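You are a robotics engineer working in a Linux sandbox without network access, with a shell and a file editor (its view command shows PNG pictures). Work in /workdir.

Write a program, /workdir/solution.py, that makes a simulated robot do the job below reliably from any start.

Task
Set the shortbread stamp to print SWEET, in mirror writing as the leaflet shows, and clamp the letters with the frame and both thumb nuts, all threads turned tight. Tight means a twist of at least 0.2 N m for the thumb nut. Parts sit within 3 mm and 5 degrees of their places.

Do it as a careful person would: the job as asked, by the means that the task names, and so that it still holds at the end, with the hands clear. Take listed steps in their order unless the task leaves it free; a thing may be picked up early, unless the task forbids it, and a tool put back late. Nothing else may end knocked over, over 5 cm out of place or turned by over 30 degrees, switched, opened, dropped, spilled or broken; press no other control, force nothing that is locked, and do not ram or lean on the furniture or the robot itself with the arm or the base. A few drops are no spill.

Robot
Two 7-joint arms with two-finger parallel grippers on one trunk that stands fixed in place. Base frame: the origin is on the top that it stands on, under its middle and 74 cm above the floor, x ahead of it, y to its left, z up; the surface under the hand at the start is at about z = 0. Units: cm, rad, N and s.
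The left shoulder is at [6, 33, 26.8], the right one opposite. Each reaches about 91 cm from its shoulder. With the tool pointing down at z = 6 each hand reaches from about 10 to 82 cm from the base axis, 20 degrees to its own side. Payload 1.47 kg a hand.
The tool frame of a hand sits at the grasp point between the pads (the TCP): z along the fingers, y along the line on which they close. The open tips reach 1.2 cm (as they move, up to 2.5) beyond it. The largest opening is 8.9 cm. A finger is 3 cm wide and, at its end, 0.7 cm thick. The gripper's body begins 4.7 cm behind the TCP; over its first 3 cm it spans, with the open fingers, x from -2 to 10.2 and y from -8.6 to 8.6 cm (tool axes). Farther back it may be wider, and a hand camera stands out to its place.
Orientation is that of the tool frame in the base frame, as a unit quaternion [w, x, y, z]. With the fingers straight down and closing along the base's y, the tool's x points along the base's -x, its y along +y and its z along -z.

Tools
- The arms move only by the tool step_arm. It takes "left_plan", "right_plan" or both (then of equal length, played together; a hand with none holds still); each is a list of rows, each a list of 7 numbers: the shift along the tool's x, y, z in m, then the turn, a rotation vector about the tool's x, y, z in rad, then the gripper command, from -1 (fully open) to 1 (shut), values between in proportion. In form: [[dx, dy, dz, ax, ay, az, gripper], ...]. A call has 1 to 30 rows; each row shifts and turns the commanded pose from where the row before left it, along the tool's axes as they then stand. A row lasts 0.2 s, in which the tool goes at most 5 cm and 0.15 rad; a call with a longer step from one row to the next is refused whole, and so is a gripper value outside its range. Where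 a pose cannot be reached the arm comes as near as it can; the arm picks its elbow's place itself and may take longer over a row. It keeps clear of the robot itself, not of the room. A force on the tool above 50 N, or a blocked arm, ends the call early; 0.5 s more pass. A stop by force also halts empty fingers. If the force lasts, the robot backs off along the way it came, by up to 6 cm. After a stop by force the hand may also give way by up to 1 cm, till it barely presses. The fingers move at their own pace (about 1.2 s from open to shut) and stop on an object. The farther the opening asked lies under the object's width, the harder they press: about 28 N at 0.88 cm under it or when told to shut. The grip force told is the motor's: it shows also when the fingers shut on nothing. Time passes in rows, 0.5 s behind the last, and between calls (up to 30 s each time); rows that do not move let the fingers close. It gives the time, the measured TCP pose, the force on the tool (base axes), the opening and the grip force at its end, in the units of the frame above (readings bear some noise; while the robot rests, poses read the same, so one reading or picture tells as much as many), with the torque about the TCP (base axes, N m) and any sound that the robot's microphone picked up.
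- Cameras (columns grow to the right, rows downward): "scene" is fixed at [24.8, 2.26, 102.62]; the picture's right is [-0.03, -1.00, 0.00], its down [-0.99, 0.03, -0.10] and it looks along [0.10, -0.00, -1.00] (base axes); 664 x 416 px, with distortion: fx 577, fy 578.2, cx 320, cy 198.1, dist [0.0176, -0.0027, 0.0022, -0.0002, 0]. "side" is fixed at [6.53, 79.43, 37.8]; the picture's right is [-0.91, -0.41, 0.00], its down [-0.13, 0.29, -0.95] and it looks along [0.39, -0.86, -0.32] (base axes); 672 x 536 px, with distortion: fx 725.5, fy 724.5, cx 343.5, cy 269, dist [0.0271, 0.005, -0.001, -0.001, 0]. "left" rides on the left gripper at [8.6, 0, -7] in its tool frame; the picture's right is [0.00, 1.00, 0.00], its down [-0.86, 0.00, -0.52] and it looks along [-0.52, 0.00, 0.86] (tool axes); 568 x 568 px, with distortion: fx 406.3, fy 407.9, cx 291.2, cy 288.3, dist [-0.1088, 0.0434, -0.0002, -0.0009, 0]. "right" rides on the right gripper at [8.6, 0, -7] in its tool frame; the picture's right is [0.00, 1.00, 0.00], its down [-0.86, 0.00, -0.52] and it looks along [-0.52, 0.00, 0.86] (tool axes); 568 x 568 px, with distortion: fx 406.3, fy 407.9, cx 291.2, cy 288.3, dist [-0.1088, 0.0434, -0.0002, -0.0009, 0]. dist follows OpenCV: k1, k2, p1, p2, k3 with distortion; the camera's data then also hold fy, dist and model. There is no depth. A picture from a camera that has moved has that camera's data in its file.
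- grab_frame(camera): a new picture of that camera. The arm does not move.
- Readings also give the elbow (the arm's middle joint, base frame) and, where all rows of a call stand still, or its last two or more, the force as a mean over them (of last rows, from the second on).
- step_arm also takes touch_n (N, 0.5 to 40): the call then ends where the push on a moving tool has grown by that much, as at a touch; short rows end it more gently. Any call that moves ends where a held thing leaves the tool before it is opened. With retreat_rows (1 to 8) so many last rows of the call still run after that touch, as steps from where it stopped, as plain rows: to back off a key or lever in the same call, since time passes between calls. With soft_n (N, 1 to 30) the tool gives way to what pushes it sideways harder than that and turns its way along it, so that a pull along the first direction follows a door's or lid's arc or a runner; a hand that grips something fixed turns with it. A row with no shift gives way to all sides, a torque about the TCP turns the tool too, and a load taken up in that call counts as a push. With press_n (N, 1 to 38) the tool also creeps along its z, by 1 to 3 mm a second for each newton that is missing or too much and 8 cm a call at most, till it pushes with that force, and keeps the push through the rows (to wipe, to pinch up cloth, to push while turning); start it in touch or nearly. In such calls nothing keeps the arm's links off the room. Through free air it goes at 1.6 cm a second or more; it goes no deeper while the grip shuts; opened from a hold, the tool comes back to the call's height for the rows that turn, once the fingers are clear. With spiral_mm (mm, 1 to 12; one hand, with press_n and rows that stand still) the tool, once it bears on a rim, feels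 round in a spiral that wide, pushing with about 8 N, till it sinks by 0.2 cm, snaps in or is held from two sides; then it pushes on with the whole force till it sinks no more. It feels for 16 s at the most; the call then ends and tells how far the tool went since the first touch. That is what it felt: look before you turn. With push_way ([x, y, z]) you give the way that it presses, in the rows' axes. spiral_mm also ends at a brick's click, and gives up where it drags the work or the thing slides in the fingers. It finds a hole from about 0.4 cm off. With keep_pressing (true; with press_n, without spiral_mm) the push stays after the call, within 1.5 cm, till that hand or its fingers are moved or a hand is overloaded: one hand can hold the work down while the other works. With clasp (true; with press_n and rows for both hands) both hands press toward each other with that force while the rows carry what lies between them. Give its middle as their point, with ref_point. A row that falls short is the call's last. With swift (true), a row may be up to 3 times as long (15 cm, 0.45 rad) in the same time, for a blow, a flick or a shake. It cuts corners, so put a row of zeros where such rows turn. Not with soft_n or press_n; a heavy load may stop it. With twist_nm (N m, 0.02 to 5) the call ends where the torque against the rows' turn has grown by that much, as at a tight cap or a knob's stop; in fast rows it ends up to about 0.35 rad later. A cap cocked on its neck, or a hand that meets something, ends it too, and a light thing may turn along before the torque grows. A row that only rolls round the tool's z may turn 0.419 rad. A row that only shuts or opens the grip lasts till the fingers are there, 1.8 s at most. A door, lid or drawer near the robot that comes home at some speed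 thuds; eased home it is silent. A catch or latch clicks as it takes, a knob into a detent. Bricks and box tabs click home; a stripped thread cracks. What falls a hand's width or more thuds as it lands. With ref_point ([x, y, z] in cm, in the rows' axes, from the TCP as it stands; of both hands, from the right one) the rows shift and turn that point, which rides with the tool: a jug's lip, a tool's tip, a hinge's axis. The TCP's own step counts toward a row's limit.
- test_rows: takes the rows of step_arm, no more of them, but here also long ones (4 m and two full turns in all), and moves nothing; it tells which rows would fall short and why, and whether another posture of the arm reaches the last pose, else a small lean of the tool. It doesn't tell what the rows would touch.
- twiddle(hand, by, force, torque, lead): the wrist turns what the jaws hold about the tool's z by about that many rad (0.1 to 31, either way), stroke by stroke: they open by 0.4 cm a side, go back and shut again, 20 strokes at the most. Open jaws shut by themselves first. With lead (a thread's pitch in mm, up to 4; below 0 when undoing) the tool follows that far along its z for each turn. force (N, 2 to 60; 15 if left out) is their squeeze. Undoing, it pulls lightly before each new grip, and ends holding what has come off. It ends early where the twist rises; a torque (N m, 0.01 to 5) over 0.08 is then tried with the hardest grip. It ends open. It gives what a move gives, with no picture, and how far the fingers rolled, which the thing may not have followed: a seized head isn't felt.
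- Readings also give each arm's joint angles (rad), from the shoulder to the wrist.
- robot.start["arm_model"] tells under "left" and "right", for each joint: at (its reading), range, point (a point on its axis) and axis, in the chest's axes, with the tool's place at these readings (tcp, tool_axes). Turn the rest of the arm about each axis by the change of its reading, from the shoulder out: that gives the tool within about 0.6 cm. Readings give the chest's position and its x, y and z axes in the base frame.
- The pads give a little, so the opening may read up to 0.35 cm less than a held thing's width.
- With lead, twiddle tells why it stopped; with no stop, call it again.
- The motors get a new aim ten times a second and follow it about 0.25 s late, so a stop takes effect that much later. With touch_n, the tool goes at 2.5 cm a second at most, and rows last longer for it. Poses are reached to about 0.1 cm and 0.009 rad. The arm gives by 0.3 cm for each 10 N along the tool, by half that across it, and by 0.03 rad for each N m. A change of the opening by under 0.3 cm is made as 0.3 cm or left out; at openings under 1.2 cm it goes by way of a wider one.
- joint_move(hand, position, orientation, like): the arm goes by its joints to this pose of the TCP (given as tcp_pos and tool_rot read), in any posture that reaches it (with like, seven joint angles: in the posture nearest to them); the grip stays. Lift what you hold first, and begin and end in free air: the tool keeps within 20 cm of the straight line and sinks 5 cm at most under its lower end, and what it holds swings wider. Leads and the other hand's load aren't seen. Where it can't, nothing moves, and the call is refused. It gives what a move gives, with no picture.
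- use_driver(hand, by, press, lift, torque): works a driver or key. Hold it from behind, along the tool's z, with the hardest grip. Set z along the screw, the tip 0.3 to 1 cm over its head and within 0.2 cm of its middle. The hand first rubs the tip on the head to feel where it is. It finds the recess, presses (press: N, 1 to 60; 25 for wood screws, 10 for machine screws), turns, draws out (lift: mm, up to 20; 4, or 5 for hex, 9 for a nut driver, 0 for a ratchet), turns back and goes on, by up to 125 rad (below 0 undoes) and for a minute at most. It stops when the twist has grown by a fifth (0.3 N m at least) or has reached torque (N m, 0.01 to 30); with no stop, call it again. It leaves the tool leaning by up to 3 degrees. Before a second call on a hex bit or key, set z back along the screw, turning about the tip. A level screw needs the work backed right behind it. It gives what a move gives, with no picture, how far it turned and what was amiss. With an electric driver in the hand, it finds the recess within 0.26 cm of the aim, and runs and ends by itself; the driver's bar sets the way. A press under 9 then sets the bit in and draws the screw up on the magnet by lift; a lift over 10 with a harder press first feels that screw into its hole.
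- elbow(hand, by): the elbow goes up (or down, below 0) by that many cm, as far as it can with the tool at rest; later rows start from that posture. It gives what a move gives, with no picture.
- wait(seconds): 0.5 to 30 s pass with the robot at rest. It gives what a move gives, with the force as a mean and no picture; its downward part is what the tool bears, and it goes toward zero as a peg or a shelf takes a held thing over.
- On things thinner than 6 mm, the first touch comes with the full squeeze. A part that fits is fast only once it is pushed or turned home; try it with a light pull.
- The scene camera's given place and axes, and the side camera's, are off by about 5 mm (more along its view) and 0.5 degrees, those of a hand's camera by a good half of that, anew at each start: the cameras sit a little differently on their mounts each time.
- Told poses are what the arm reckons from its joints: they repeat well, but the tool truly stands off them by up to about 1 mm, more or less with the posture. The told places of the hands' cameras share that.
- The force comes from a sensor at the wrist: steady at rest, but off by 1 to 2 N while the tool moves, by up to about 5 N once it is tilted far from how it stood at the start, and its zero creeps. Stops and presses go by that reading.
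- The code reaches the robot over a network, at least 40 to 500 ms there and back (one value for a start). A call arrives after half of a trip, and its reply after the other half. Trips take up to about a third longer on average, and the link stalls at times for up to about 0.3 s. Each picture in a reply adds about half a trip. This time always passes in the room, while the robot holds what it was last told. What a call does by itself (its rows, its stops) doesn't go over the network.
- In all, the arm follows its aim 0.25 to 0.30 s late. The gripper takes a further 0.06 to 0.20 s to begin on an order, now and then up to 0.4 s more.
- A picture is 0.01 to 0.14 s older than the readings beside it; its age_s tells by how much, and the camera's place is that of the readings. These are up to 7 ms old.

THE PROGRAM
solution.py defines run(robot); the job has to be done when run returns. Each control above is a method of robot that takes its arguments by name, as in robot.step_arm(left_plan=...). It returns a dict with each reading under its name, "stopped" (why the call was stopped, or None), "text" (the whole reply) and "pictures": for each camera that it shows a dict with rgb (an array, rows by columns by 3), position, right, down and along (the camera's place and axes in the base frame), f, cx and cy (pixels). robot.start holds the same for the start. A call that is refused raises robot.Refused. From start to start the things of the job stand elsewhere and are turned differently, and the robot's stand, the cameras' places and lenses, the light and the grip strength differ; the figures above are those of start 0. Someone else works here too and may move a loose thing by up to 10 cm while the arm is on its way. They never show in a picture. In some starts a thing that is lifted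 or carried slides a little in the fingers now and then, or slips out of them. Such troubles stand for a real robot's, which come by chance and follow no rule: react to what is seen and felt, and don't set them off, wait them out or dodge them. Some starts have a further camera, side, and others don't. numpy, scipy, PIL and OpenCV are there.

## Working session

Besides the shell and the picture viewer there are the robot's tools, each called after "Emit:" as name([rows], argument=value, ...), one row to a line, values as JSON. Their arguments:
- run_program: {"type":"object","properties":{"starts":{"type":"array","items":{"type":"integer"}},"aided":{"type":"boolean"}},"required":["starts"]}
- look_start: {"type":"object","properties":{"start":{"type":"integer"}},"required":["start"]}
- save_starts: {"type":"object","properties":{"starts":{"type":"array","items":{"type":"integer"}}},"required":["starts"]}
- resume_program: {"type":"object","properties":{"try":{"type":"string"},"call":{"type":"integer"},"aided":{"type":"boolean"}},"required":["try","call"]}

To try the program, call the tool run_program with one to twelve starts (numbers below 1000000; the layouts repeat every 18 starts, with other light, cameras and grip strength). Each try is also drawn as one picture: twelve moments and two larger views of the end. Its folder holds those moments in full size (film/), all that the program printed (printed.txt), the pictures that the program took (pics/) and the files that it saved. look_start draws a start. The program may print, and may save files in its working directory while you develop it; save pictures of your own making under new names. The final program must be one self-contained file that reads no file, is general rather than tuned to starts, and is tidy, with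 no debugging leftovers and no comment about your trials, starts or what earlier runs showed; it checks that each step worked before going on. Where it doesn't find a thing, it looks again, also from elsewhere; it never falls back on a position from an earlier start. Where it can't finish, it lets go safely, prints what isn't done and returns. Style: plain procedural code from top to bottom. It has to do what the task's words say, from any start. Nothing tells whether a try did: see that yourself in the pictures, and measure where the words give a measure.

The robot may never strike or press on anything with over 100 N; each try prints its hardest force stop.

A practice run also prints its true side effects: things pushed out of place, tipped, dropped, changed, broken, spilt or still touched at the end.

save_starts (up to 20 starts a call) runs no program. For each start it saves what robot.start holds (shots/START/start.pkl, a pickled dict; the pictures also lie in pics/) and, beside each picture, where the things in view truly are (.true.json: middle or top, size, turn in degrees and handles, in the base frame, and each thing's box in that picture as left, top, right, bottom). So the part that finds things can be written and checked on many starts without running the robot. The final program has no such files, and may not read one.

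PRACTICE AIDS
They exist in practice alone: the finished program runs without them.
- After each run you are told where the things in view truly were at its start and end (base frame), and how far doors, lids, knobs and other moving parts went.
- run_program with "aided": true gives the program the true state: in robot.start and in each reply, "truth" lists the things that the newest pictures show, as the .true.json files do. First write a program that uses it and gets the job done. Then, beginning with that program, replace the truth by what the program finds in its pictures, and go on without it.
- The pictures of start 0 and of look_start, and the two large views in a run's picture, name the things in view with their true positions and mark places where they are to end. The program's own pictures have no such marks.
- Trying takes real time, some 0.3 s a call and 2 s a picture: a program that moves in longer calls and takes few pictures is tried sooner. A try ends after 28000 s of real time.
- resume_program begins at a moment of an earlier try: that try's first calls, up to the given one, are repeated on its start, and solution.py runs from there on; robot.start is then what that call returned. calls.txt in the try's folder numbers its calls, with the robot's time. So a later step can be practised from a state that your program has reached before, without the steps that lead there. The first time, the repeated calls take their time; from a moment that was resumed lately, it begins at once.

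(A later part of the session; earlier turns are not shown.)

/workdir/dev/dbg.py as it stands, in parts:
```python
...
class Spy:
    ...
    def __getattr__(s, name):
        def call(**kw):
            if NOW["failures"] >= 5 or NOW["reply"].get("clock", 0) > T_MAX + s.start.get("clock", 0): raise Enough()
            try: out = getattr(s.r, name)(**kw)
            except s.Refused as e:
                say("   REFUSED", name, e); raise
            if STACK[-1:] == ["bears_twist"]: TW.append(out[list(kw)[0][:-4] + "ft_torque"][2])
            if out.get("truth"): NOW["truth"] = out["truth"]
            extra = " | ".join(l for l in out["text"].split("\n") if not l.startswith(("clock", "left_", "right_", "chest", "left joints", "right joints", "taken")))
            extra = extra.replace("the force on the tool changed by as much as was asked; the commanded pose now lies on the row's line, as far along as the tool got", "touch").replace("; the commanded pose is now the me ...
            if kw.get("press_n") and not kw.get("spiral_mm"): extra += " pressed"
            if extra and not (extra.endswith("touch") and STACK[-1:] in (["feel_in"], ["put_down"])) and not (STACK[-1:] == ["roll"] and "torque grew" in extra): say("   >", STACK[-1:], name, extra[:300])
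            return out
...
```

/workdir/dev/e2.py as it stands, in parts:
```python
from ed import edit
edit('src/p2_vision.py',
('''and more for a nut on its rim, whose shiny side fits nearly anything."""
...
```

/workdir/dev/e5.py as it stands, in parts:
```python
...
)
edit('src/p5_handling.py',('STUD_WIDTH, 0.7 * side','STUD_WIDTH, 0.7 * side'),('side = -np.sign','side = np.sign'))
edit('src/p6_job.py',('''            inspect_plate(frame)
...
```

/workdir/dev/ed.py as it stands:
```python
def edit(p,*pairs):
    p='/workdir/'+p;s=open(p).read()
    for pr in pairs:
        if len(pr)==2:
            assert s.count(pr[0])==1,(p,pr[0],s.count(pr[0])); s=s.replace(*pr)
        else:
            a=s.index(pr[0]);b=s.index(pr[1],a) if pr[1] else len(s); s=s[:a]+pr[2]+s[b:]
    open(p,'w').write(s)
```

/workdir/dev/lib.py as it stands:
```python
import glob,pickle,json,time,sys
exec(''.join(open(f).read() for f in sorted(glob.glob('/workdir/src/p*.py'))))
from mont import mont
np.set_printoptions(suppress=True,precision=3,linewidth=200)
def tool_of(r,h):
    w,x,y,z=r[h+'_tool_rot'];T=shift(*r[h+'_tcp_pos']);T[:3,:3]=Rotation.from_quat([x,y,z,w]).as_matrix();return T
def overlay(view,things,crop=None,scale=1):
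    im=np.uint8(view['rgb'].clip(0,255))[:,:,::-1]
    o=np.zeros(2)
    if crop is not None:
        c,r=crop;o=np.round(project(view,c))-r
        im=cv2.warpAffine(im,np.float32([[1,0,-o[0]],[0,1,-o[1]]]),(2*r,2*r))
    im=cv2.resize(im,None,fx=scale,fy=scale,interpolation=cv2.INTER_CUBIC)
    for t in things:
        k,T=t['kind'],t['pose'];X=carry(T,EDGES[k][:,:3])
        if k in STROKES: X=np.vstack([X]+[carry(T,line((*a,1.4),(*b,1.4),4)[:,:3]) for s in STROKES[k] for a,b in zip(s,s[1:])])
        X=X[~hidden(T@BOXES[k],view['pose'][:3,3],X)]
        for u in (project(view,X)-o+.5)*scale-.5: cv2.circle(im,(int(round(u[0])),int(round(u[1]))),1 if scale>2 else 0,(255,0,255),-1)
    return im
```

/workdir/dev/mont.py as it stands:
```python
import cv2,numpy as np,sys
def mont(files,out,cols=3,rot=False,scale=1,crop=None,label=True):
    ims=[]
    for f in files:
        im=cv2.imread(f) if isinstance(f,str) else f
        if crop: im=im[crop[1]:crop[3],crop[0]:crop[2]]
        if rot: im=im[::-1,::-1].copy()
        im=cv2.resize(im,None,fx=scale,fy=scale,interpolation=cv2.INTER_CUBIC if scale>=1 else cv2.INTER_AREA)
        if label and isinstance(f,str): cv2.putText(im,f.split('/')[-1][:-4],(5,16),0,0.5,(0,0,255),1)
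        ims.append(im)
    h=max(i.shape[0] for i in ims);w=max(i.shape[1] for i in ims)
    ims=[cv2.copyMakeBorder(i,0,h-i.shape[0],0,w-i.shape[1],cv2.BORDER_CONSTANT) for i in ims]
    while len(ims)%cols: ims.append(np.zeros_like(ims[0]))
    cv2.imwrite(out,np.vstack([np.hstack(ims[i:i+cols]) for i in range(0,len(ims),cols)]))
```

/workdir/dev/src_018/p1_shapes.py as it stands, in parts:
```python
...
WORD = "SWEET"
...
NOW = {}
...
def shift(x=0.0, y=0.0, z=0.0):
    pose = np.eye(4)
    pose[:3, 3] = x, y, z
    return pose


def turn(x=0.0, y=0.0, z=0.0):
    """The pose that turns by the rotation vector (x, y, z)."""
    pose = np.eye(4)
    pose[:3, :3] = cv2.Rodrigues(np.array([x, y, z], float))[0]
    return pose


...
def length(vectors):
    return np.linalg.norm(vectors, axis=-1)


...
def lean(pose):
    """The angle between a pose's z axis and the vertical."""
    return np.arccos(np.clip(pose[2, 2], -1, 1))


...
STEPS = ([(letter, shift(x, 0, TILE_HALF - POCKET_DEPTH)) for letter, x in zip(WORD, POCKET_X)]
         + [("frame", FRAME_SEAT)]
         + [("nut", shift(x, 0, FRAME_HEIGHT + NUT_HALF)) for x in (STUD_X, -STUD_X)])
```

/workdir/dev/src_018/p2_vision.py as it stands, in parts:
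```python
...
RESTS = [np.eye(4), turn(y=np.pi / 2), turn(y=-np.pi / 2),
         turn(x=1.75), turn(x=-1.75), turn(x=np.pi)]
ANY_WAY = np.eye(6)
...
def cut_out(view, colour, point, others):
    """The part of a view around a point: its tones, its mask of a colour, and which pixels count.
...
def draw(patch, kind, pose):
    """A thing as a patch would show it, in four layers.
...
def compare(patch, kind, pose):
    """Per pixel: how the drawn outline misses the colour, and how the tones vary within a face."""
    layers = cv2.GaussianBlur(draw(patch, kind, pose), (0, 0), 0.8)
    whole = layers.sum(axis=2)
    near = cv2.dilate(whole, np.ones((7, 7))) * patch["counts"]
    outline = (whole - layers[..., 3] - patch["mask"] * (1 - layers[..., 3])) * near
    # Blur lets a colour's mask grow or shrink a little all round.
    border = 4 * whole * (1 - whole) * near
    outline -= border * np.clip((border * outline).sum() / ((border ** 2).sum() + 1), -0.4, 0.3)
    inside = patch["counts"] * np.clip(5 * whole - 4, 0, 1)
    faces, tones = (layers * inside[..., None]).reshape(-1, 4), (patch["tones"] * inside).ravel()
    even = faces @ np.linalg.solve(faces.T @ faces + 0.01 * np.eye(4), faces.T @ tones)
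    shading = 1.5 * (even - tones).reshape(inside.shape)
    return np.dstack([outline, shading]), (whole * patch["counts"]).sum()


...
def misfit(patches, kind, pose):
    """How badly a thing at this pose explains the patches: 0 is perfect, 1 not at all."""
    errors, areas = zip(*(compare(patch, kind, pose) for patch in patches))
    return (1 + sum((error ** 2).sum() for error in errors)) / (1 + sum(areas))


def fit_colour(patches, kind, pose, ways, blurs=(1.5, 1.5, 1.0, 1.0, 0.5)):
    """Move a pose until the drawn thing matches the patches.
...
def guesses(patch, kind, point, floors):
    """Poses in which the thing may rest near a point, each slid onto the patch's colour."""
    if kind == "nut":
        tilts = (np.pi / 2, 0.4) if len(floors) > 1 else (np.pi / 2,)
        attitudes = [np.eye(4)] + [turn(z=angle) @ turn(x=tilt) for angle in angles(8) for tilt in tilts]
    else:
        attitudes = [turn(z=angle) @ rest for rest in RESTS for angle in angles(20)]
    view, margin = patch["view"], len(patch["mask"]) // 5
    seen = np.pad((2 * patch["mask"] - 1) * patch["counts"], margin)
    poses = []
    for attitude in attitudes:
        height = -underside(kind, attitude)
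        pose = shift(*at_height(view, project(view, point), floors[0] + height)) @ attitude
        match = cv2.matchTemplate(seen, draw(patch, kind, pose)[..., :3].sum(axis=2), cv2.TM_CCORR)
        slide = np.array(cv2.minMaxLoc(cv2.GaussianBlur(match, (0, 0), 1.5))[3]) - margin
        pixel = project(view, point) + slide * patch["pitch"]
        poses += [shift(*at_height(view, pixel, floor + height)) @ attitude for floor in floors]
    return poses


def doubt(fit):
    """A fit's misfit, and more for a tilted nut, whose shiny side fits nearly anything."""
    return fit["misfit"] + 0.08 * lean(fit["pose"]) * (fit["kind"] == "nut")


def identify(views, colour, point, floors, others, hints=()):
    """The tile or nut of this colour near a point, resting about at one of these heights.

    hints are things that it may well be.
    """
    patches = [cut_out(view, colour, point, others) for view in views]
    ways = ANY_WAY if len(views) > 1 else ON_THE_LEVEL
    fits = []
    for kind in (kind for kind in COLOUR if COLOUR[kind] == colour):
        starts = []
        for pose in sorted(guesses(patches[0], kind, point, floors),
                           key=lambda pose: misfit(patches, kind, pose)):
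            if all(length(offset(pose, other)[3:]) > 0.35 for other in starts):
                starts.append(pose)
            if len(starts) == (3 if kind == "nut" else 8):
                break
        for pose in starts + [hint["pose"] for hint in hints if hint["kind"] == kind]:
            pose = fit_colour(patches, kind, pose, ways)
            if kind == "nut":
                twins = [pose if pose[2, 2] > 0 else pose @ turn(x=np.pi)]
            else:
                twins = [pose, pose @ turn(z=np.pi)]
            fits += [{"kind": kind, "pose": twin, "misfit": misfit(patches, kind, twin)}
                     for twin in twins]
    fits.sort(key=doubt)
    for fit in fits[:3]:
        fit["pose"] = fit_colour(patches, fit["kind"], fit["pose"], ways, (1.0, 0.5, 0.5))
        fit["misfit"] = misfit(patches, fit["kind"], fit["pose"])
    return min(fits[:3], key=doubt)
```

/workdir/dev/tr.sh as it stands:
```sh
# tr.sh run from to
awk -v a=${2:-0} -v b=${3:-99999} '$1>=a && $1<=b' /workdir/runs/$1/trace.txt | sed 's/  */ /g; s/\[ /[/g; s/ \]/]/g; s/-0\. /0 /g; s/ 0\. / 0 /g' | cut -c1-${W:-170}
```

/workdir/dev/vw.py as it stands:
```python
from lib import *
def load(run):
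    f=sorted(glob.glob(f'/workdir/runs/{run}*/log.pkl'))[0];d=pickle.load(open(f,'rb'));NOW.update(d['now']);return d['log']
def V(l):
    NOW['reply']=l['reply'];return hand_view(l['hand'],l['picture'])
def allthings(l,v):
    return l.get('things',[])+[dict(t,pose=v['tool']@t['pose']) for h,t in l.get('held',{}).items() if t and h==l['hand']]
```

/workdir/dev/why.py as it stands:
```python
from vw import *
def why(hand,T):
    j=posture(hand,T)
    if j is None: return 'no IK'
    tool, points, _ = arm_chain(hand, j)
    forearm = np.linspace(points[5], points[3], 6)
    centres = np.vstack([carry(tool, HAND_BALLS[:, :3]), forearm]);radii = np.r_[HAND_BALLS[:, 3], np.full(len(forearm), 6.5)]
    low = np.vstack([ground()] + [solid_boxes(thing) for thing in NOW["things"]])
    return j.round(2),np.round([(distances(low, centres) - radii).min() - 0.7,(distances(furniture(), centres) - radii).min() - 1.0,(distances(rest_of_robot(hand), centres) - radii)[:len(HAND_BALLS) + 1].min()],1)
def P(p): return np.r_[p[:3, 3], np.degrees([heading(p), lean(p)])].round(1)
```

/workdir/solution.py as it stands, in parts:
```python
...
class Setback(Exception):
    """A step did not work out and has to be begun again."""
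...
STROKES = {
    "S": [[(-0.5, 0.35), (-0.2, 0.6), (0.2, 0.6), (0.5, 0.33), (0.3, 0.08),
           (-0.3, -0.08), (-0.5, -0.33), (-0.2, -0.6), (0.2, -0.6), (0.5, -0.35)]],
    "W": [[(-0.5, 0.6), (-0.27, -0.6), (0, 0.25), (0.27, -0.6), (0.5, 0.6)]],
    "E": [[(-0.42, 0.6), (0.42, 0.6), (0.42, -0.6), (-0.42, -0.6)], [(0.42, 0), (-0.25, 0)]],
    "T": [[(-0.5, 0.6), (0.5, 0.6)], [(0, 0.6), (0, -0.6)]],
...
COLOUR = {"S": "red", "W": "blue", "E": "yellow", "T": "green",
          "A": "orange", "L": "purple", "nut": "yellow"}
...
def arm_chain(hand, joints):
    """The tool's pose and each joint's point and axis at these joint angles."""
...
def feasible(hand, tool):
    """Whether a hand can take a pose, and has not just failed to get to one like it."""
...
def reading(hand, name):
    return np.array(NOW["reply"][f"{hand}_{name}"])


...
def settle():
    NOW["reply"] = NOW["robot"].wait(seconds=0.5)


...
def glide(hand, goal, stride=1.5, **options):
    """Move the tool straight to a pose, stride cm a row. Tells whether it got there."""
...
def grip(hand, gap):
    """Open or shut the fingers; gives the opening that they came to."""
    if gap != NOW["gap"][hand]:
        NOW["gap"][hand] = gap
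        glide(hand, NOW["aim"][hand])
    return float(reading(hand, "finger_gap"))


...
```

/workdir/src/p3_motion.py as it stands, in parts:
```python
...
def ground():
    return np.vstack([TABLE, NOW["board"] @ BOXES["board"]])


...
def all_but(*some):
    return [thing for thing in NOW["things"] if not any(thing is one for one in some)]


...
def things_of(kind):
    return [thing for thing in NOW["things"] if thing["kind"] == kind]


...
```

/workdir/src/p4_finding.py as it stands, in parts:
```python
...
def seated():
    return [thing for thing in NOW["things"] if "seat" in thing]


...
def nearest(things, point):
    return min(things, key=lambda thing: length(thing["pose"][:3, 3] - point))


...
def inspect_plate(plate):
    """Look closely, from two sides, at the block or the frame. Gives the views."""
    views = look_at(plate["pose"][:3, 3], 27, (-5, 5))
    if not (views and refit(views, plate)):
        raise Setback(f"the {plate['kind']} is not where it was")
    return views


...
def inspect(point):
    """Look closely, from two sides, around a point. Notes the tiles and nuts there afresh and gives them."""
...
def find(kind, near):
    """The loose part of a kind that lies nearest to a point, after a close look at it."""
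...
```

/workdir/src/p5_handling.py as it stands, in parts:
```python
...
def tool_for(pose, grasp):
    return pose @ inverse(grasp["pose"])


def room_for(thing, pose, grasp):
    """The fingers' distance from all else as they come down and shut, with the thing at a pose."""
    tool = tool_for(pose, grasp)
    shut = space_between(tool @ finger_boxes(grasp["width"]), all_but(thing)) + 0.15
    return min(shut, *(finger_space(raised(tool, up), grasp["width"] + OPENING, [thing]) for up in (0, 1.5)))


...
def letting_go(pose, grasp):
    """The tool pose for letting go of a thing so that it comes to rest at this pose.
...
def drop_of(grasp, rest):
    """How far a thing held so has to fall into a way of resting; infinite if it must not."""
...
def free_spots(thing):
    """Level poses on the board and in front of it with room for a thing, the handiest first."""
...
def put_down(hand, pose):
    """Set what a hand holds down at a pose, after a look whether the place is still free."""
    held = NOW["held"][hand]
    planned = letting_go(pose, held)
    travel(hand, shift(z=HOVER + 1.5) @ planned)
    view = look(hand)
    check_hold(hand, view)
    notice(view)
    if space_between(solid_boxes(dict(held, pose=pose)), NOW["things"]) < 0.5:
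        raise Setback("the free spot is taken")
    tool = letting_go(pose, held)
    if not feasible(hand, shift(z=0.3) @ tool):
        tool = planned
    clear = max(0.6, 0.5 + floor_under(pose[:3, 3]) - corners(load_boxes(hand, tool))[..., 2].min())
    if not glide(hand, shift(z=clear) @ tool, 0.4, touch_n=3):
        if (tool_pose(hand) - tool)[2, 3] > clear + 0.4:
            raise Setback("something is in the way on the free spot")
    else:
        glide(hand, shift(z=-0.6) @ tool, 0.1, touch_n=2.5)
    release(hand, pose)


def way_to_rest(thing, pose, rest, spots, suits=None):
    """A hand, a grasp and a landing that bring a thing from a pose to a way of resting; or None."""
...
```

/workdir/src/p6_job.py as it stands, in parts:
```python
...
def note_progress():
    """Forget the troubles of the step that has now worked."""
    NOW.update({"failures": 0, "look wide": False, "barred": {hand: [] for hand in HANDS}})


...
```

```bash
cd /workdir/dev; W=290 sh tr.sh 021_start554 | head -50; cat > t34.py <<'E'
from why import *
log=load('021_start554'); note_progress()
ims=[]
for i in (5,7,8,9):
    l=log[i];v=V(l); ims.append(overlay(v,allthings(l,v)))
    print(i,l['tag'],[(t['name'][:9],t['centre'],t['tilt']) for t in l['truth'] if 'frame' in t['name'] or 'block' in t['name'] or 'nut' in t['name']])
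mont(ims,'m1.png',4,scale=0.7)
E
python t34.py
```

```text
1865.3 survey #4 block [28.2 8.2 3.3 -90.9 7.3] 0.00; L [44.4 43.4 2.2 -0.4 0.] 0.06; A [35.8 49. 2.2 -91.9 0.] 0.24; nut [38. 13.5 1.4 1.2 0.] 0.02; E [45.1 -37.1 1.4 14.9 0.] 0.09
1890.7 inspect_plate #6 block [28.19 8.16 3.47 -90.57 6.78]
1905.8 track #7 True 1 [0.04 -0.01 -0.02 0 0 -0.02]
1905.8 sight #7 [0.04 -0.01 -0.02 0 0 -0.02]
1916.2 take left block gap 5.0 24.5 [0. 0 0.59] q7 2.574
1927.3 check_hold #8 [0. 0 0. 0 0. 0.]
1931.4 SETBACK lay_block/relay/put_down something is in the way on the free spot
1937.6 check_hold #9 [0. 0 0. 0 0. 0.]
1942.0 SETBACK clear_hands/put_aside/put_down something is in the way on the free spot
1949.4 check_hold #10 [0. 0 0. 0 0. 0.]
1953.8 SETBACK clear_hands/put_aside/put_down something is in the way on the free spot
1960.6 check_hold #11 [0. 0 0. 0 0. 0.]
1965.0 SETBACK clear_hands/put_aside/put_down something is in the way on the free spot
1973.1 check_hold #12 [0. 0 0. 0 0. 0.]
1976.7 SETBACK clear_hands/put_aside/put_down something is in the way on the free spot
1976.7 real 230 cpu 23
5 lay_block/inspect_plate [('stamp blo', [28.0, 8.2, 2.0], 0), ('letter fr', [28.2, 8.2, 3.7], 6), ('thumb nut', [37.9, 13.6, 1.4], 0), ('thumb nut', [45.1, -36.9, 1.2], 90)]
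7 lay_block/relay/take/sight [('stamp blo', [28.0, 8.2, 2.0], 0), ('letter fr', [28.2, 8.2, 3.7], 6), ('thumb nut', [37.9, 13.6, 1.4], 0), ('thumb nut', [45.1, -36.9, 1.2], 90)]
8 lay_block/relay/put_down [('stamp blo', [37.3, 30.1, 6.7], 7), ('letter fr', [37.1, 29.9, 8.5], 2), ('thumb nut', [37.9, 13.6, 1.4], 0), ('thumb nut', [45.1, -36.9, 1.2], 90)]
9 clear_hands/put_aside/put_down [('stamp blo', [37.3, 30.1, 6.6], 5), ('letter fr', [37.2, 30.0, 8.4], 3), ('thumb nut', [37.9, 13.6, 1.4], 0), ('thumb nut', [45.1, -36.9, 1.2], 90)]
```

View /workdir/dev/m1.png

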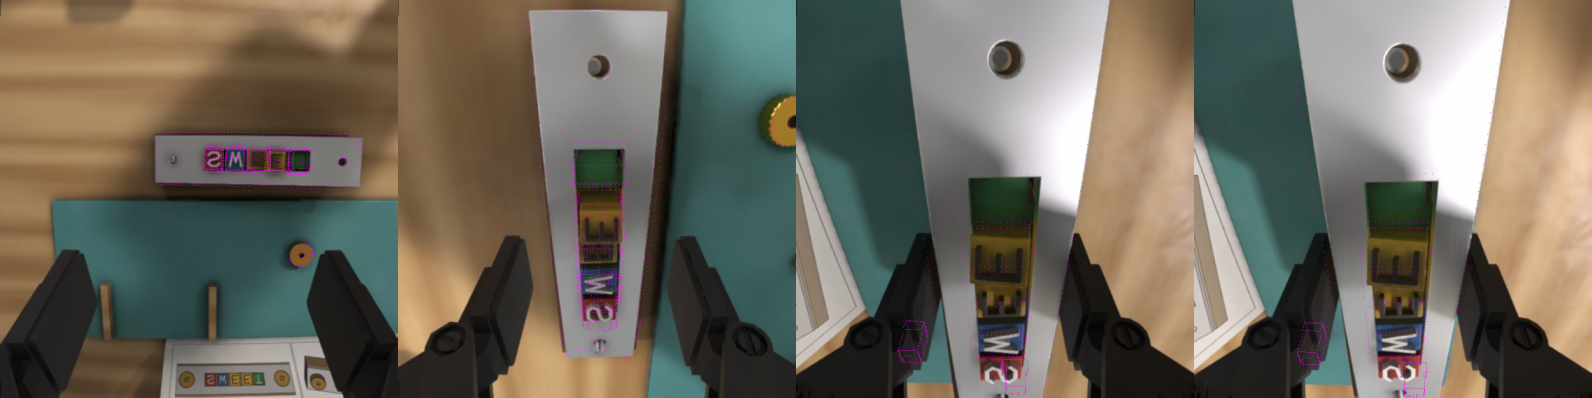

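```bash
cd /workdir/dev; cat > t35.py <<'E'
from why import *
import lib
log=load('018_start554'); note_progress()
for a in (139,151):
  l=log[a];views=[V(l),V(log[a+1])];NOW['things']=l['things'];NOW['held']=l['held'];b=things_of('block')[0]
  lib.look_at=lambda *a:views
  inspect_plate(b)
  print([(t['centre'],t['yaw'],t['tilt']) for t in l['truth'] if 'nut' in t['name']])
  t=find('nut',(b['pose']@STEPS[6][1])[:3,3]);print(P(t['pose']),t['misfit'],t['pose'][:3,2])
  for f in (0,2,4):
    NOW['failures']=f
    spots=free_spots(t)
    for i,rest in enumerate(RESTS[:5]):
        w=way_to_rest(t,t['pose'],rest,spots)
        print(f,i,w and (w[0],P(tool_for(t['pose'],w[1])),room_for(t,t['pose'],w[1]),P(w[2])))
        if w:break
mont([overlay(v,[t],(t['pose'][:3,3],60),4) for v in views],'m1.png',2)
E
python t35.py
```

```text
[([37.9, 13.6, 1.4], 129.0, 0), ([29.3, 0.6, 4.1], -92.0, 90)]
[ 37.9  13.5   1.4 -90.1   0. ] 0.02878935994771112 [0. 0. 1.]
0 0 ('left', array([ 37.9,  13.5,   3.6,  89.9, 180. ]), np.float64(2.88039482098534), array([37.3, 13.9,  1.4, -0.1,  0. ]))
2 0 ('left', array([ 37.9,  13.5,   3.6,  89.9, 180. ]), np.float64(2.88039482098534), array([37.3, 13.9,  1.4, -0.1,  0. ]))
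4 0 ('left', array([ 37.9,  13.5,   3.6,  89.9, 180. ]), np.float64(2.88039482098534), array([37.3, 13.9,  1.4, -0.1,  0. ]))
[([41.3, 12.0, 1.4], 100.0, 0), ([29.3, 0.6, 4.1], -92.0, 90)]
[ 41.3  11.9   1.4 -90.1   0. ] 0.02941205259090502 [0. 0. 1.]
0 0 ('left', array([ 41.3,  11.9,   3.6,  89.9, 180. ]), np.float64(2.5649751204826012), array([37.3, 13.9,  1.4, -0.1,  0. ]))
2 0 ('left', array([ 41.3,  11.9,   3.6,  89.9, 180. ]), np.float64(2.5649751204826012), array([37.3, 13.9,  1.4, -0.1,  0. ]))
4 0 ('left', array([ 41.3,  11.9,   3.6,  89.9, 180. ]), np.float64(2.5649751204826012), array([37.3, 13.9,  1.4, -0.1,  0. ]))
```

View /workdir/dev/m1.png

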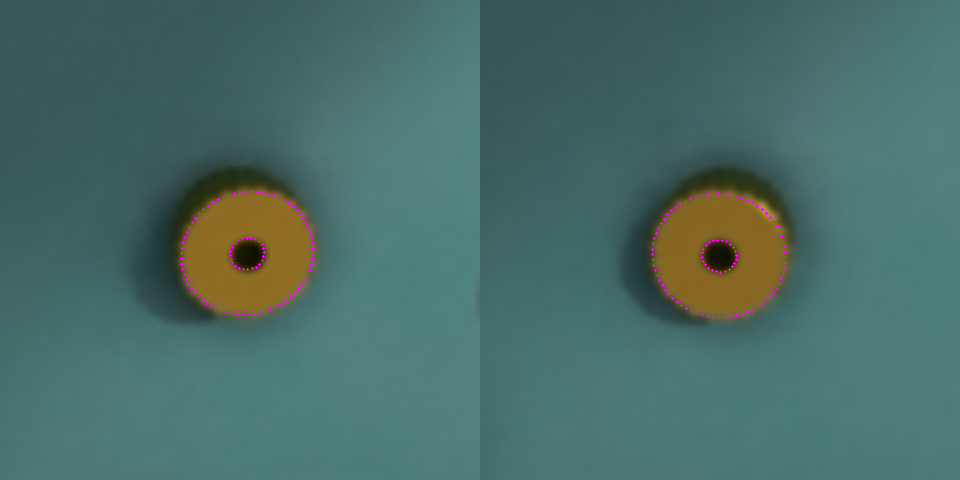

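```bash
cd /workdir/dev; cat > t35.py <<'E'
from why import *
import lib
log=load('018_start554'); note_progress();ims=[]
for a in (139,151):
  l=log[a];views=[V(l),V(log[a+1])];NOW['things']=l['things'];NOW['held']=l['held'];b=things_of('block')[0]
  lib.look_at=lambda *a:views
  inspect_plate(b)
  f=inspect(np.array([28.8,1,3.]))
  for t in f: print(t['kind'],P(t['pose']),t['misfit'],doubt(t))
  NOW['things']=all_but(*f)
  T=shift(29.3,.6,4.1)@turn(z=np.radians(-92))@turn(x=np.pi/2)
  pt=[cut_out(v,'yellow',T[:3,3],NOW['things']) for v in views]
  T2=fit_colour(pt,'nut',T,ANY_WAY);print('true',misfit(pt,'nut',T),P(T2),misfit(pt,'nut',T2))
  ims+=[overlay(v,f,(T[:3,3],45),4) for v in views]+[cv2.resize(cv2.cvtColor(np.uint8(p['mask']*200+55*p['counts']),cv2.COLOR_GRAY2BGR),(360,360)) for p in pt]
mont(ims,'m1.png',4)
E
python t35.py
```

```text
E [29.5  0.2  3.5  5.5  1.5] 0.18707849016869257 0.18707849016869257
true 0.06176570795847139 [ 29.4   0.5   4.2 -88.2  92.4] 0.01985336660065461
E [29.5  0.2  3.4  6.1  1.6] 0.18486891147854806 0.18486891147854806
true 0.06125730846115236 [ 29.3   0.5   4.1 -88.8  93.5] 0.021894118041600085
```

View /workdir/dev/m1.png

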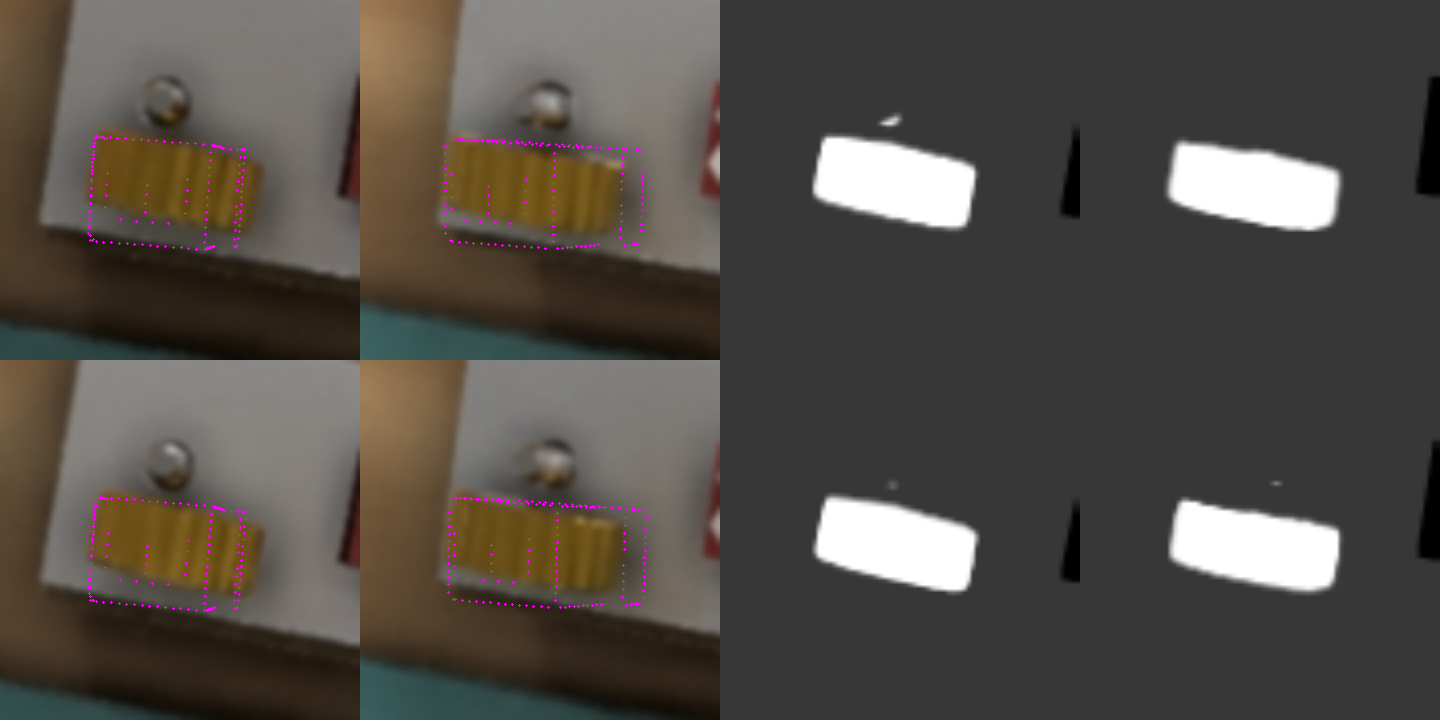

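```bash
cd /workdir/dev; cat > e7.py <<'E'
from ed import edit
edit('src/p2_vision.py',
('''    outline = (whole - layers[..., 3] - patch["mask"] * (1 - layers[..., 3])) * near
''','''    # The side of a nut that stands on its rim mirrors less of the ground.
    unsure = layers[..., 3] * (0.5 + 0.5 * abs(pose[2, 2]) if kind == "nut" else 1)
    outline = (whole - unsure - patch["mask"] * (1 - unsure)) * near
'''),
('''        match = cv2.matchTemplate(seen, draw(patch, kind, pose)[..., :3].sum(axis=2), cv2.TM_CCORR)
''','''        body = draw(patch, kind, pose) @ np.float32((1, 1, 1, 0.3 * (kind == "nut")))
        match = cv2.matchTemplate(seen, body, cv2.TM_CCORR)
'''),
('''def doubt(fit):''','''def identify(''','''def doubt(fit):
    """A fit's misfit; more for a tilted nut, whose side fits much, and for a letter that is already set."""
    if fit["kind"] == "nut":
        return fit["misfit"] + 0.08 * lean(fit["pose"])
    count = sum(part["kind"] == fit["kind"] for part in seated())
    return fit["misfit"] + 0.15 * (0 < WORD.count(fit["kind"]) == count)


'''))
edit('src/p5_handling.py',
('''> clear + 0.4:''','''> clear + 0.4 + 0.7 * NOW["failures"]:'''))
E
python e7.py; python t35.py
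cat > t36.py <<'E'
from why import *
import lib,random
# replay logged close looks; compare the yellow things with the truth
random.seed(int(sys.argv[2]));share=float(sys.argv[3]);n=0
for f in sorted(glob.glob(f'/workdir/runs/{sys.argv[1]}*/log.pkl')):
    run=f.split('/')[-2];d=pickle.load(open(f,'rb'));NOW.update(d['now']);L=d['log'];note_progress();i=0
    while i<len(L)-1:
        l=L[i]
        if not(l['tag'].endswith('/inspect') and L[i+1]['tag']==l['tag']): i+=1;continue
        i+=2
        pics=[l['picture'],L[i-1]['picture']];pt=np.mean([np.array(p['position'])+19*np.array(p['along']) for p in pics],0)
        tr=[t for t in l['truth'] if ('nut' in t['name'] or 'yellow' in t['name']) and length((pt-t['centre'])[:2])<4]
        if not tr or not(any(t['tilt']>30 and 'nut' in t['name'] for t in tr) or random.random()<share): continue
        t=min(tr,key=lambda t:length((pt-t['centre'])[:2]))
        views=[V(l),V(L[i-1])];NOW['things']=l['things'];NOW['held']=l['held'];lib.look_at=lambda *a:views
        if any(length(s['pose'][:3,3]-t['centre'])<1 for s in seated()): continue
        fs=inspect(np.array(t['centre']));n+=1
        if not fs: print(run,i-2,'NONE',t['name'],t['centre'],t['tilt']);continue
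        m=nearest(fs,np.array(t['centre']));e=length(m['pose'][:3,3]-t['centre']);tl=min(t['tilt'],180-t['tilt']) if 'nut' in t['name'] else t['tilt']
        if e>.3 or abs(np.degrees(lean(m['pose']))-tl)>6 or (m['kind']=='nut')!=('nut' in t['name']) or (tl>30 and 'nut' in t['name']): print(run,i-2,m['kind'],P(m['pose']),round(doubt(m),2),t['name'],t['centre'],t['tilt'],flush=True)
print(n)
E
(timeout 560 python t36.py '01[56]' 1 0.3 > o1.txt 2>&1 &  timeout 560 python t36.py '01[78]' 1 0.3 > o2.txt 2>&1; wait); cat o1.txt o2.txt | sed 's/  */ /g'
```

```text
nut [ 29.4   0.5   4.1 -91.6  87.9] 0.025897966853431625 0.14860098951611062
true 0.07587524274003647 [ 29.4   0.5   4.  -90.7  93. ] 0.029536966026058695
nut [ 29.4   0.5   4.1 -91.1  87.5] 0.02360816089648181 0.14579800068558035
true 0.11443982310238267 [ 29.4   0.6   4.1 -88.9  92.3] 0.031095763663994587
Traceback (most recent call last):
 File "/workdir/dev/t36.py", line 17, in <module>
 fs=inspect(np.array(t['centre']));n+=1
 File "<string>", line 1332, in inspect
lib.Setback: the block is not where it was
82
```

```bash
cd /workdir/dev; cat > t35.py <<'E'
from why import *
import lib
log=load('018_start554'); note_progress()
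for a in (139,):
  l=log[a];views=[V(l),V(log[a+1])];NOW['things']=l['things'];NOW['held']=l['held'];b=things_of('block')[0]
  lib.look_at=lambda *a:views
  inspect_plate(b)
  t=find('nut',(b['pose']@STEPS[6][1])[:3,3]);print(P(t['pose']),t['misfit'],t['pose'][:3,2])
  for f in (0,2,4):
    NOW['failures']=f
    spots=free_spots(t)
    for i,rest in enumerate(RESTS[:5]):
        w=way_to_rest(t,t['pose'],rest,spots)
        print(f,i,w and (w[0],P(tool_for(t['pose'],w[1])),room_for(t,t['pose'],w[1]),P(w[2]),P(letting_go(w[2],w[1])),drop_of(w[1],rest)))
        if w:break
E
python t35.py; cat virt.py | head -80; cat mc.py | head -40
```

```text
[ 29.4   0.5   4.1 -91.6  87.9] 0.025897966853431625 [ 0.999 -0.027  0.037]
0 0 ('left', array([ 30.4,   0.5,   6.6,  -1.5, 168.5]), np.float64(0.13548306559665527), array([ 37.3,   5.9,   1.4, 149.9,   0. ]), array([  38.3,    7.7,    3.5, -120.1,  120.8]), np.float64(0.15304078970771204))
2 0 ('left', array([ 30.6,   0.5,   6.3,  -1.5, 168.5]), np.float64(0.01954175621825935), array([ 37.3,   5.9,   1.4, 149.9,   0. ]), array([  38.1,    7.3,    3.5, -120.1,  120.8]), np.float64(0.07737974894129226))
4 0 ('left', array([ 30.6,   0.5,   6.3,  -1.5, 168.5]), np.float64(0.01954175621825935), array([ 37.3,   5.9,   1.4, 149.9,   0. ]), array([  38.1,    7.3,    3.5, -120.1,  120.8]), np.float64(0.07737974894129226))
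"""Kinematic dry run of the whole job; perception is replaced by the truth."""
from vw import *
import lib, traceback
G=vars(lib)
def P(p): return np.r_[p[:3, 3], np.degrees([heading(p), lean(p)])].round(0)
class Refused(Exception): pass
S={}
def ik_near(hand,goal):
    j=posture(hand,goal)
    if j is None: return None
    old=S['q'][hand]; j[6]=old[6]+wrap(j[6]-old[6]); return j
def reply(stopped=None,text=''):
    r={'stopped':stopped,'text':text}
    for h in HANDS:
        T=S['T'][h];x,y,z,w=Rotation.from_matrix(T[:3,:3]).as_quat()
        r.update({h+'_tcp_pos':T[:3,3],h+'_tool_rot':[w,x,y,z],h+'_finger_gap':S['gap'][h],h+'_joint angles':S['q'][h],h+'_ft_torque':[0,0,0]})
    return r
class Bot:
    Refused=Refused
    def wait(s,**k): return reply()
    def step_arm(s,**k):
        h=[h for h in HANDS if h+'_plan' in k][0]
        for row in k[h+'_plan']:
            S['T'][h]=S['T'][h]@nudge(np.array(row[:6])*(100,100,100,1,1,1));g=(1-row[6])/2*WIDEST
            S['t']+=.2
        if g<S['ask'][h]-1.4 and S['T'][h][2,3]<7: S['gap'][h]=g+SQUEEZE
        elif abs(g-S['ask'][h])>1e-6: S['gap'][h]=g
        S['ask'][h]=g
        if abs(sum(r[5] for r in k[h+'_plan']))>3: S['q'][h]=S['q'][h]*[1,1,1,1,1,1,0]
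        j=ik_near(h,S['T'][h])
        if j is None: S['notes'].add('noIK')
        else:
            S['q'][h]=j
        return reply()
    def joint_move(s,hand,position,orientation,like):
        w,x,y,z=orientation;T=shift(*position);T[:3,:3]=Rotation.from_quat([x,y,z,w]).as_matrix()
        S['T'][hand]=T;S['q'][hand]=np.array(like);S['t']+=3;return reply()
def survey():
    views=[v for y in (46,23,0,-23,-46) for v in look_at(np.array([41,y,0]),40)]
    NOW['board']=S['board']
    if not NOW['things']: NOW['things']=S['things']
def inspect(point):
    if not look_at(point,19,(-6,6)): S['notes'].add(f'no close look at {point.round(0)}');return []
    return [t for t in small_things() if length((t['pose'][:3,3]-point)[:2])<5.5]
def inspect_plate(p):
    if not look_at(p['pose'][:3,3],27,(-5,5)): raise Setback('no look at '+p['kind'])
    return [0]
def feel_in(h,tool,*a): return glide(h,tool)
_take=take;_put=put_down;_ins=insert
def take(h,t,g): S['log'].append(t['kind'][0]+':'+h[0]);_take(h,t,g)
def put_down(h,p): S['log'][-1]+='~%d'%round(np.degrees(lean(p))) if lean(p)>.1 else '~';_put(h,p)
G.update(survey=survey,inspect=inspect,inspect_plate=inspect_plate,feel_in=feel_in,look=lambda h:0,sight=lambda *a:0,check_hold=lambda *a:(0,0),track=lambda *a:True,notice=lambda *a:0,
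   screw_down=lambda *a:True,still_there=lambda *a:True,refine_mount=lambda *a:0,take=take,put_down=put_down,print=lambda s:S['log'].append('<'+s+'>') if 'is set' not in s else None)
KIND={'red':'S','blue':'W','yellow':'E','green':'T','orange':'A','purple':'L'}
def real(n,rng):
    T={}
    for f in glob.glob(f'/workdir/shots/{n}/pics/*.true.json'):
        for t in json.load(open(f))['things']: T[(t['name'],tuple(t['centre']))]=t
    b=[t for t in T.values() if 'board' in t['name']][0];B=NOW['board']=shift(*b['centre'][:2],.8)@turn(z=np.radians(b['yaw']));out=[]
    for t in T.values():
        w=t['name'].split();k=KIND.get(w[0],w[-1])
        if k in('board','leaflet'): continue
        p=shift(*t['centre'])@turn(z=np.radians(t['yaw']))
        if k=='frame': p[2,3]=2.5
        else: p=resting(k,p@(RESTS[rng.integers(1,3)] if t['tilt']>60 else np.eye(4)))
        if k=='block' and t['tilt']>1: p[2,3]=3.2
        if k=='nut' and t['centre'][2]>1.2: p[2,3]=1.35
        out.append(dict(kind=k,pose=p))
    return B,out
def made(rng):
    B0,old=real(11,rng);B=NOW['board']=shift(rng.choice([40,45,45,45]),rng.choice([20,15,10,10,0,-10,-20])+rng.uniform(-1,1),.8)@turn(z=-np.pi/2)
    out=[dict(t,pose=B@inverse(B0)@t['pose']) for t in old if t['kind'] in('frame','A','L')]
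    for k,xs,ys in [('block',(-2,10),(-11,2))]+[(k,(-44,0),(-16,13)) for k in WORD]+[('nut',(0,37),(-12,5))]*2:
        while True:
            r=rng.choice([0]*10+[1,2]) if k in STROKES else 0
            p=resting(k,B@shift(rng.uniform(*xs),rng.uniform(*ys))@turn(z=rng.uniform(0,6.28))@RESTS[r]);t=dict(kind=k,pose=p);b=solid_boxes(t);pts=edge_points(b)
            if space_between(b,out)>.5 and distances(furniture(),pts).min()>.5 and distances(B@BOXES['board'],pts).min()>-.01 and distances(b,edge_points(B@BOXES['board'][1:])).min()>0: break
        out.append(t)
    return B,out
def one(n):
from vw import *
import lib
# random drops near obstacles: can the planner bring the part to a direct way?
run,idx,kind,n=sys.argv[1],int(sys.argv[2]),sys.argv[3],int(sys.argv[4])
L=load(run);l=L[idx];NOW['reply']=l['reply'];NOW['failures']=0;NOW['held']=dict.fromkeys(HANDS)
base=[t for t in l['things'] if t['kind']!=kind or 'seat' in t]
seat=[s for k,s in STEPS if k==kind and not any(np.array_equal(t.get('seat'),s) for t in base)][0]
def P(p): return np.r_[p[:3, 3], np.degrees([heading(p), lean(p)])].round(1)
def take(h,t,g): T=tool_for(t['pose'],g);print(f" [{h[0]} {g['width']} p{np.arctan2(T[2,0],-T[2,2]):.2f}",end='')
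def put_down(h,p): E['pose']=p;print(f" lean {np.degrees(lean(p)):.0f}]",end='')
lib.take=take;lib.put_down=put_down
rng=np.random.default_rng(int(sys.argv[5]) if len(sys.argv)>5 else 0);bad=0
for i in range(n):
    while True:
        r=rng.choice([0,1,2,1,2,3,4,5]) if kind!='nut' else rng.choice([0,0,0,1]);x,y,yaw=rng.uniform(-26,26),rng.uniform(-11,8),rng.uniform(0,6.28)
        p=resting(kind,NOW['board']@shift(x,y)@turn(z=yaw)@RESTS[r]);E=dict(kind=kind,pose=p);b=solid_boxes(E);pts=edge_points(b)
        d=[space_between(b,base),distances(furniture(),pts).min(),distances(NOW['board']@BOXES['board'][1:],pts).min(),distances(NOW['board']@BOXES['board'][:1],pts).min() if y<-8 else 9]
        if 0<min(d)<0.5: break
    NOW['things']=base+[E];t0=time.time()
    print(i,'rest',r,np.round([x,y,np.degrees(yaw)]),['by '+min(base,key=lambda t:space_between(b,[t]))['kind'],'leaflet','support','edge'][int(np.argmin(d))],end='')
    for k in range(4):
        if lean(E['pose'])<.03 and direct_way(E,E['pose'],seat): print(' ok',round(time.time()-t0));break
        try: relay(E,lambda p:direct_way(E,p,seat) is not None)
        except Setback as e: print(' FAIL',round(time.time()-t0));bad+=1;break
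    else: print(' LOOP');bad+=1
print('bad',bad,'of',n)
```

```bash
cd /workdir/dev; cat > chaos.py <<'E'


# ---- development only: drop carried parts on purpose to exercise the recovery
RNG = np.random.default_rng()
DROPS = []
_swing = swing
def swing(hand, goal, last):
    held = NOW["held"][hand]
    if held:
        k = held["kind"]; group = "tile" if k in STROKES else k
        p, most = {"tile": (0.3, 3), "nut": (0.6, 2), "frame": (0.7, 2), "block": (0.4, 1)}[group]
        if DROPS.count(group) < most and NOW["failures"] < 2 and not (k == "block" and seated()) and RNG.random() < p:
            first = reading(hand, "joint angles"); j = first + (last - first) * RNG.uniform(0.35, 1.0)
            if _swing(hand, arm_chain(hand, j)[0], j):
                DROPS.append(group)
                tilt = RNG.uniform(-1, 1, 2) * ((0.3, 0.3) if k in COLOUR else (0.3, 0.08))
                tool = shift(z=1) @ NOW["aim"][hand] @ turn(*tilt)
                if feasible(hand, tool): glide(hand, tool)
                NOW["held"][hand] = None
                grip(hand, held["width"] + 1.0); settle()
                raise Setback(f"dev drop {k}")
    return _swing(hand, goal, last)
T_MAX = 3300
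E
sed -i 's/NOW\["failures"\] >= 5/NOW["failures"] >= 7/' dbg.py
cat > mkc.sh <<'E'
cd /workdir; cat src/p*.py dev/dbg.py dev/chaos.py > solution.py; python -m py_compile solution.py
E
sh mkc.sh; timeout 500 python virt.py 0-6 | grep -E '<|^ |Error'
```

```text
0 FAIL [46. -1.] 29 s S:l W:r <no E tile is to be seen.> <Not done: E tile, E tile, T tile, frame, nut, nut.>
     block[ 1.  1.  2. -7.  0.] E[ -36.   -3.    1. -157.    0.] E[-23.  -7.   1. -63.   0.] T[-12. -11.   0.  78.  90.] frame[22.  4.  2.  0.  0.] nut[ 22.  -4.   1. 119.   0.] nut[ 30. -10.  -0. -33.   0.] L[-24.   4.   1.  90.   0.] A[-29.  -4.   1.   0.   0.]
1 FAIL [45. 20.] 34 s b:l~ S:l W:l <no E tile is to be seen.> <Not done: E tile, E tile, T tile, frame, nut, nut.>
     E[ -2. -14.   1. 121.   0.] E[ -26.   -6.    1. -150.    0.] T[-41.  -4.   1.   7.   0.] frame[22.  4.  2.  0.  0.] nut[  4.   3.   1. 110.   0.] nut[  20.   -3.    1. -127.    0.] L[-24.   4.   1.  90.   0.] A[-29.  -4.   1.   0.   0.] block[ 4. -5.  2.  0.  0.]
2 FAIL [45. 10.] 21 s S:l W:r <no E tile is to be seen.> <Not done: E tile, E tile, T tile, frame, nut, nut.>
     block[-0. -3.  2.  0.  0.] E[-26.  -1.   1.  96.   0.] E[-28.   6.   1. -20.   0.] T[-38.   1.   1.   1.   0.] frame[22.  4.  2.  0.  0.] nut[ 14.  -4.   1. -25.   0.] nut[ 34.  -7.  -0. 112.   0.] A[-29.  -4.   1.   0.   0.] L[-24.   4.   1.  90.   0.]
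3 FAIL [46. 13.] 29 s b:r~ S:l W:l <no E tile is to be seen.> <Not done: E tile, E tile, T tile, frame, nut, nut.>
     E[-43.   3.   1. 104.   0.] E[-26. -14.   1.  19.   0.] T[-20. -13.   1.  51.   0.] frame[21.  4.  2.  0.  0.] nut[  0.   3.   1. -44.   0.] nut[ 29.  -9.  -0. -81.   0.] A[-29.  -5.   1.   0.   0.] L[-24.   4.   1.  90.   0.] block[10. -5.  2.  0.  0.]
4 FAIL [46. 19.] 35 s S:l W:l~ W:l E:l <no E tile is to be seen.> <Not done: E tile, T tile, frame, nut, nut.>
     block[-0. -3.  2.  0.  0.] E[-12. -12.   1.   9.   0.] T[-15.   3.   1.  67.   0.] frame[22.  4.  2.  0.  0.] nut[  31.   -5.    1. -111.    0.] nut[  9.   3.   1. -52.   0.] A[-29.  -4.   1.   0.   0.] L[-24.   4.   1.  90.   0.]
5 FAIL [45. 20.] 26 s b:l~ S:l W:l E:l <no E tile is to be seen.> <Not done: E tile, T tile, frame, nut, nut.>
     E[ -24.   -7.    1. -105.    0.] T[-12. -13.   1. 138.   0.] frame[22.  4.  2.  0.  0.] nut[ 25.  -3.   1. 106.   0.] nut[  35.   -8.   -0. -154.    0.] A[-29.  -4.   1.   0.   0.] L[-24.   4.   1.  90.   0.] block[ 6. -5.  2.  0.  0.]
```

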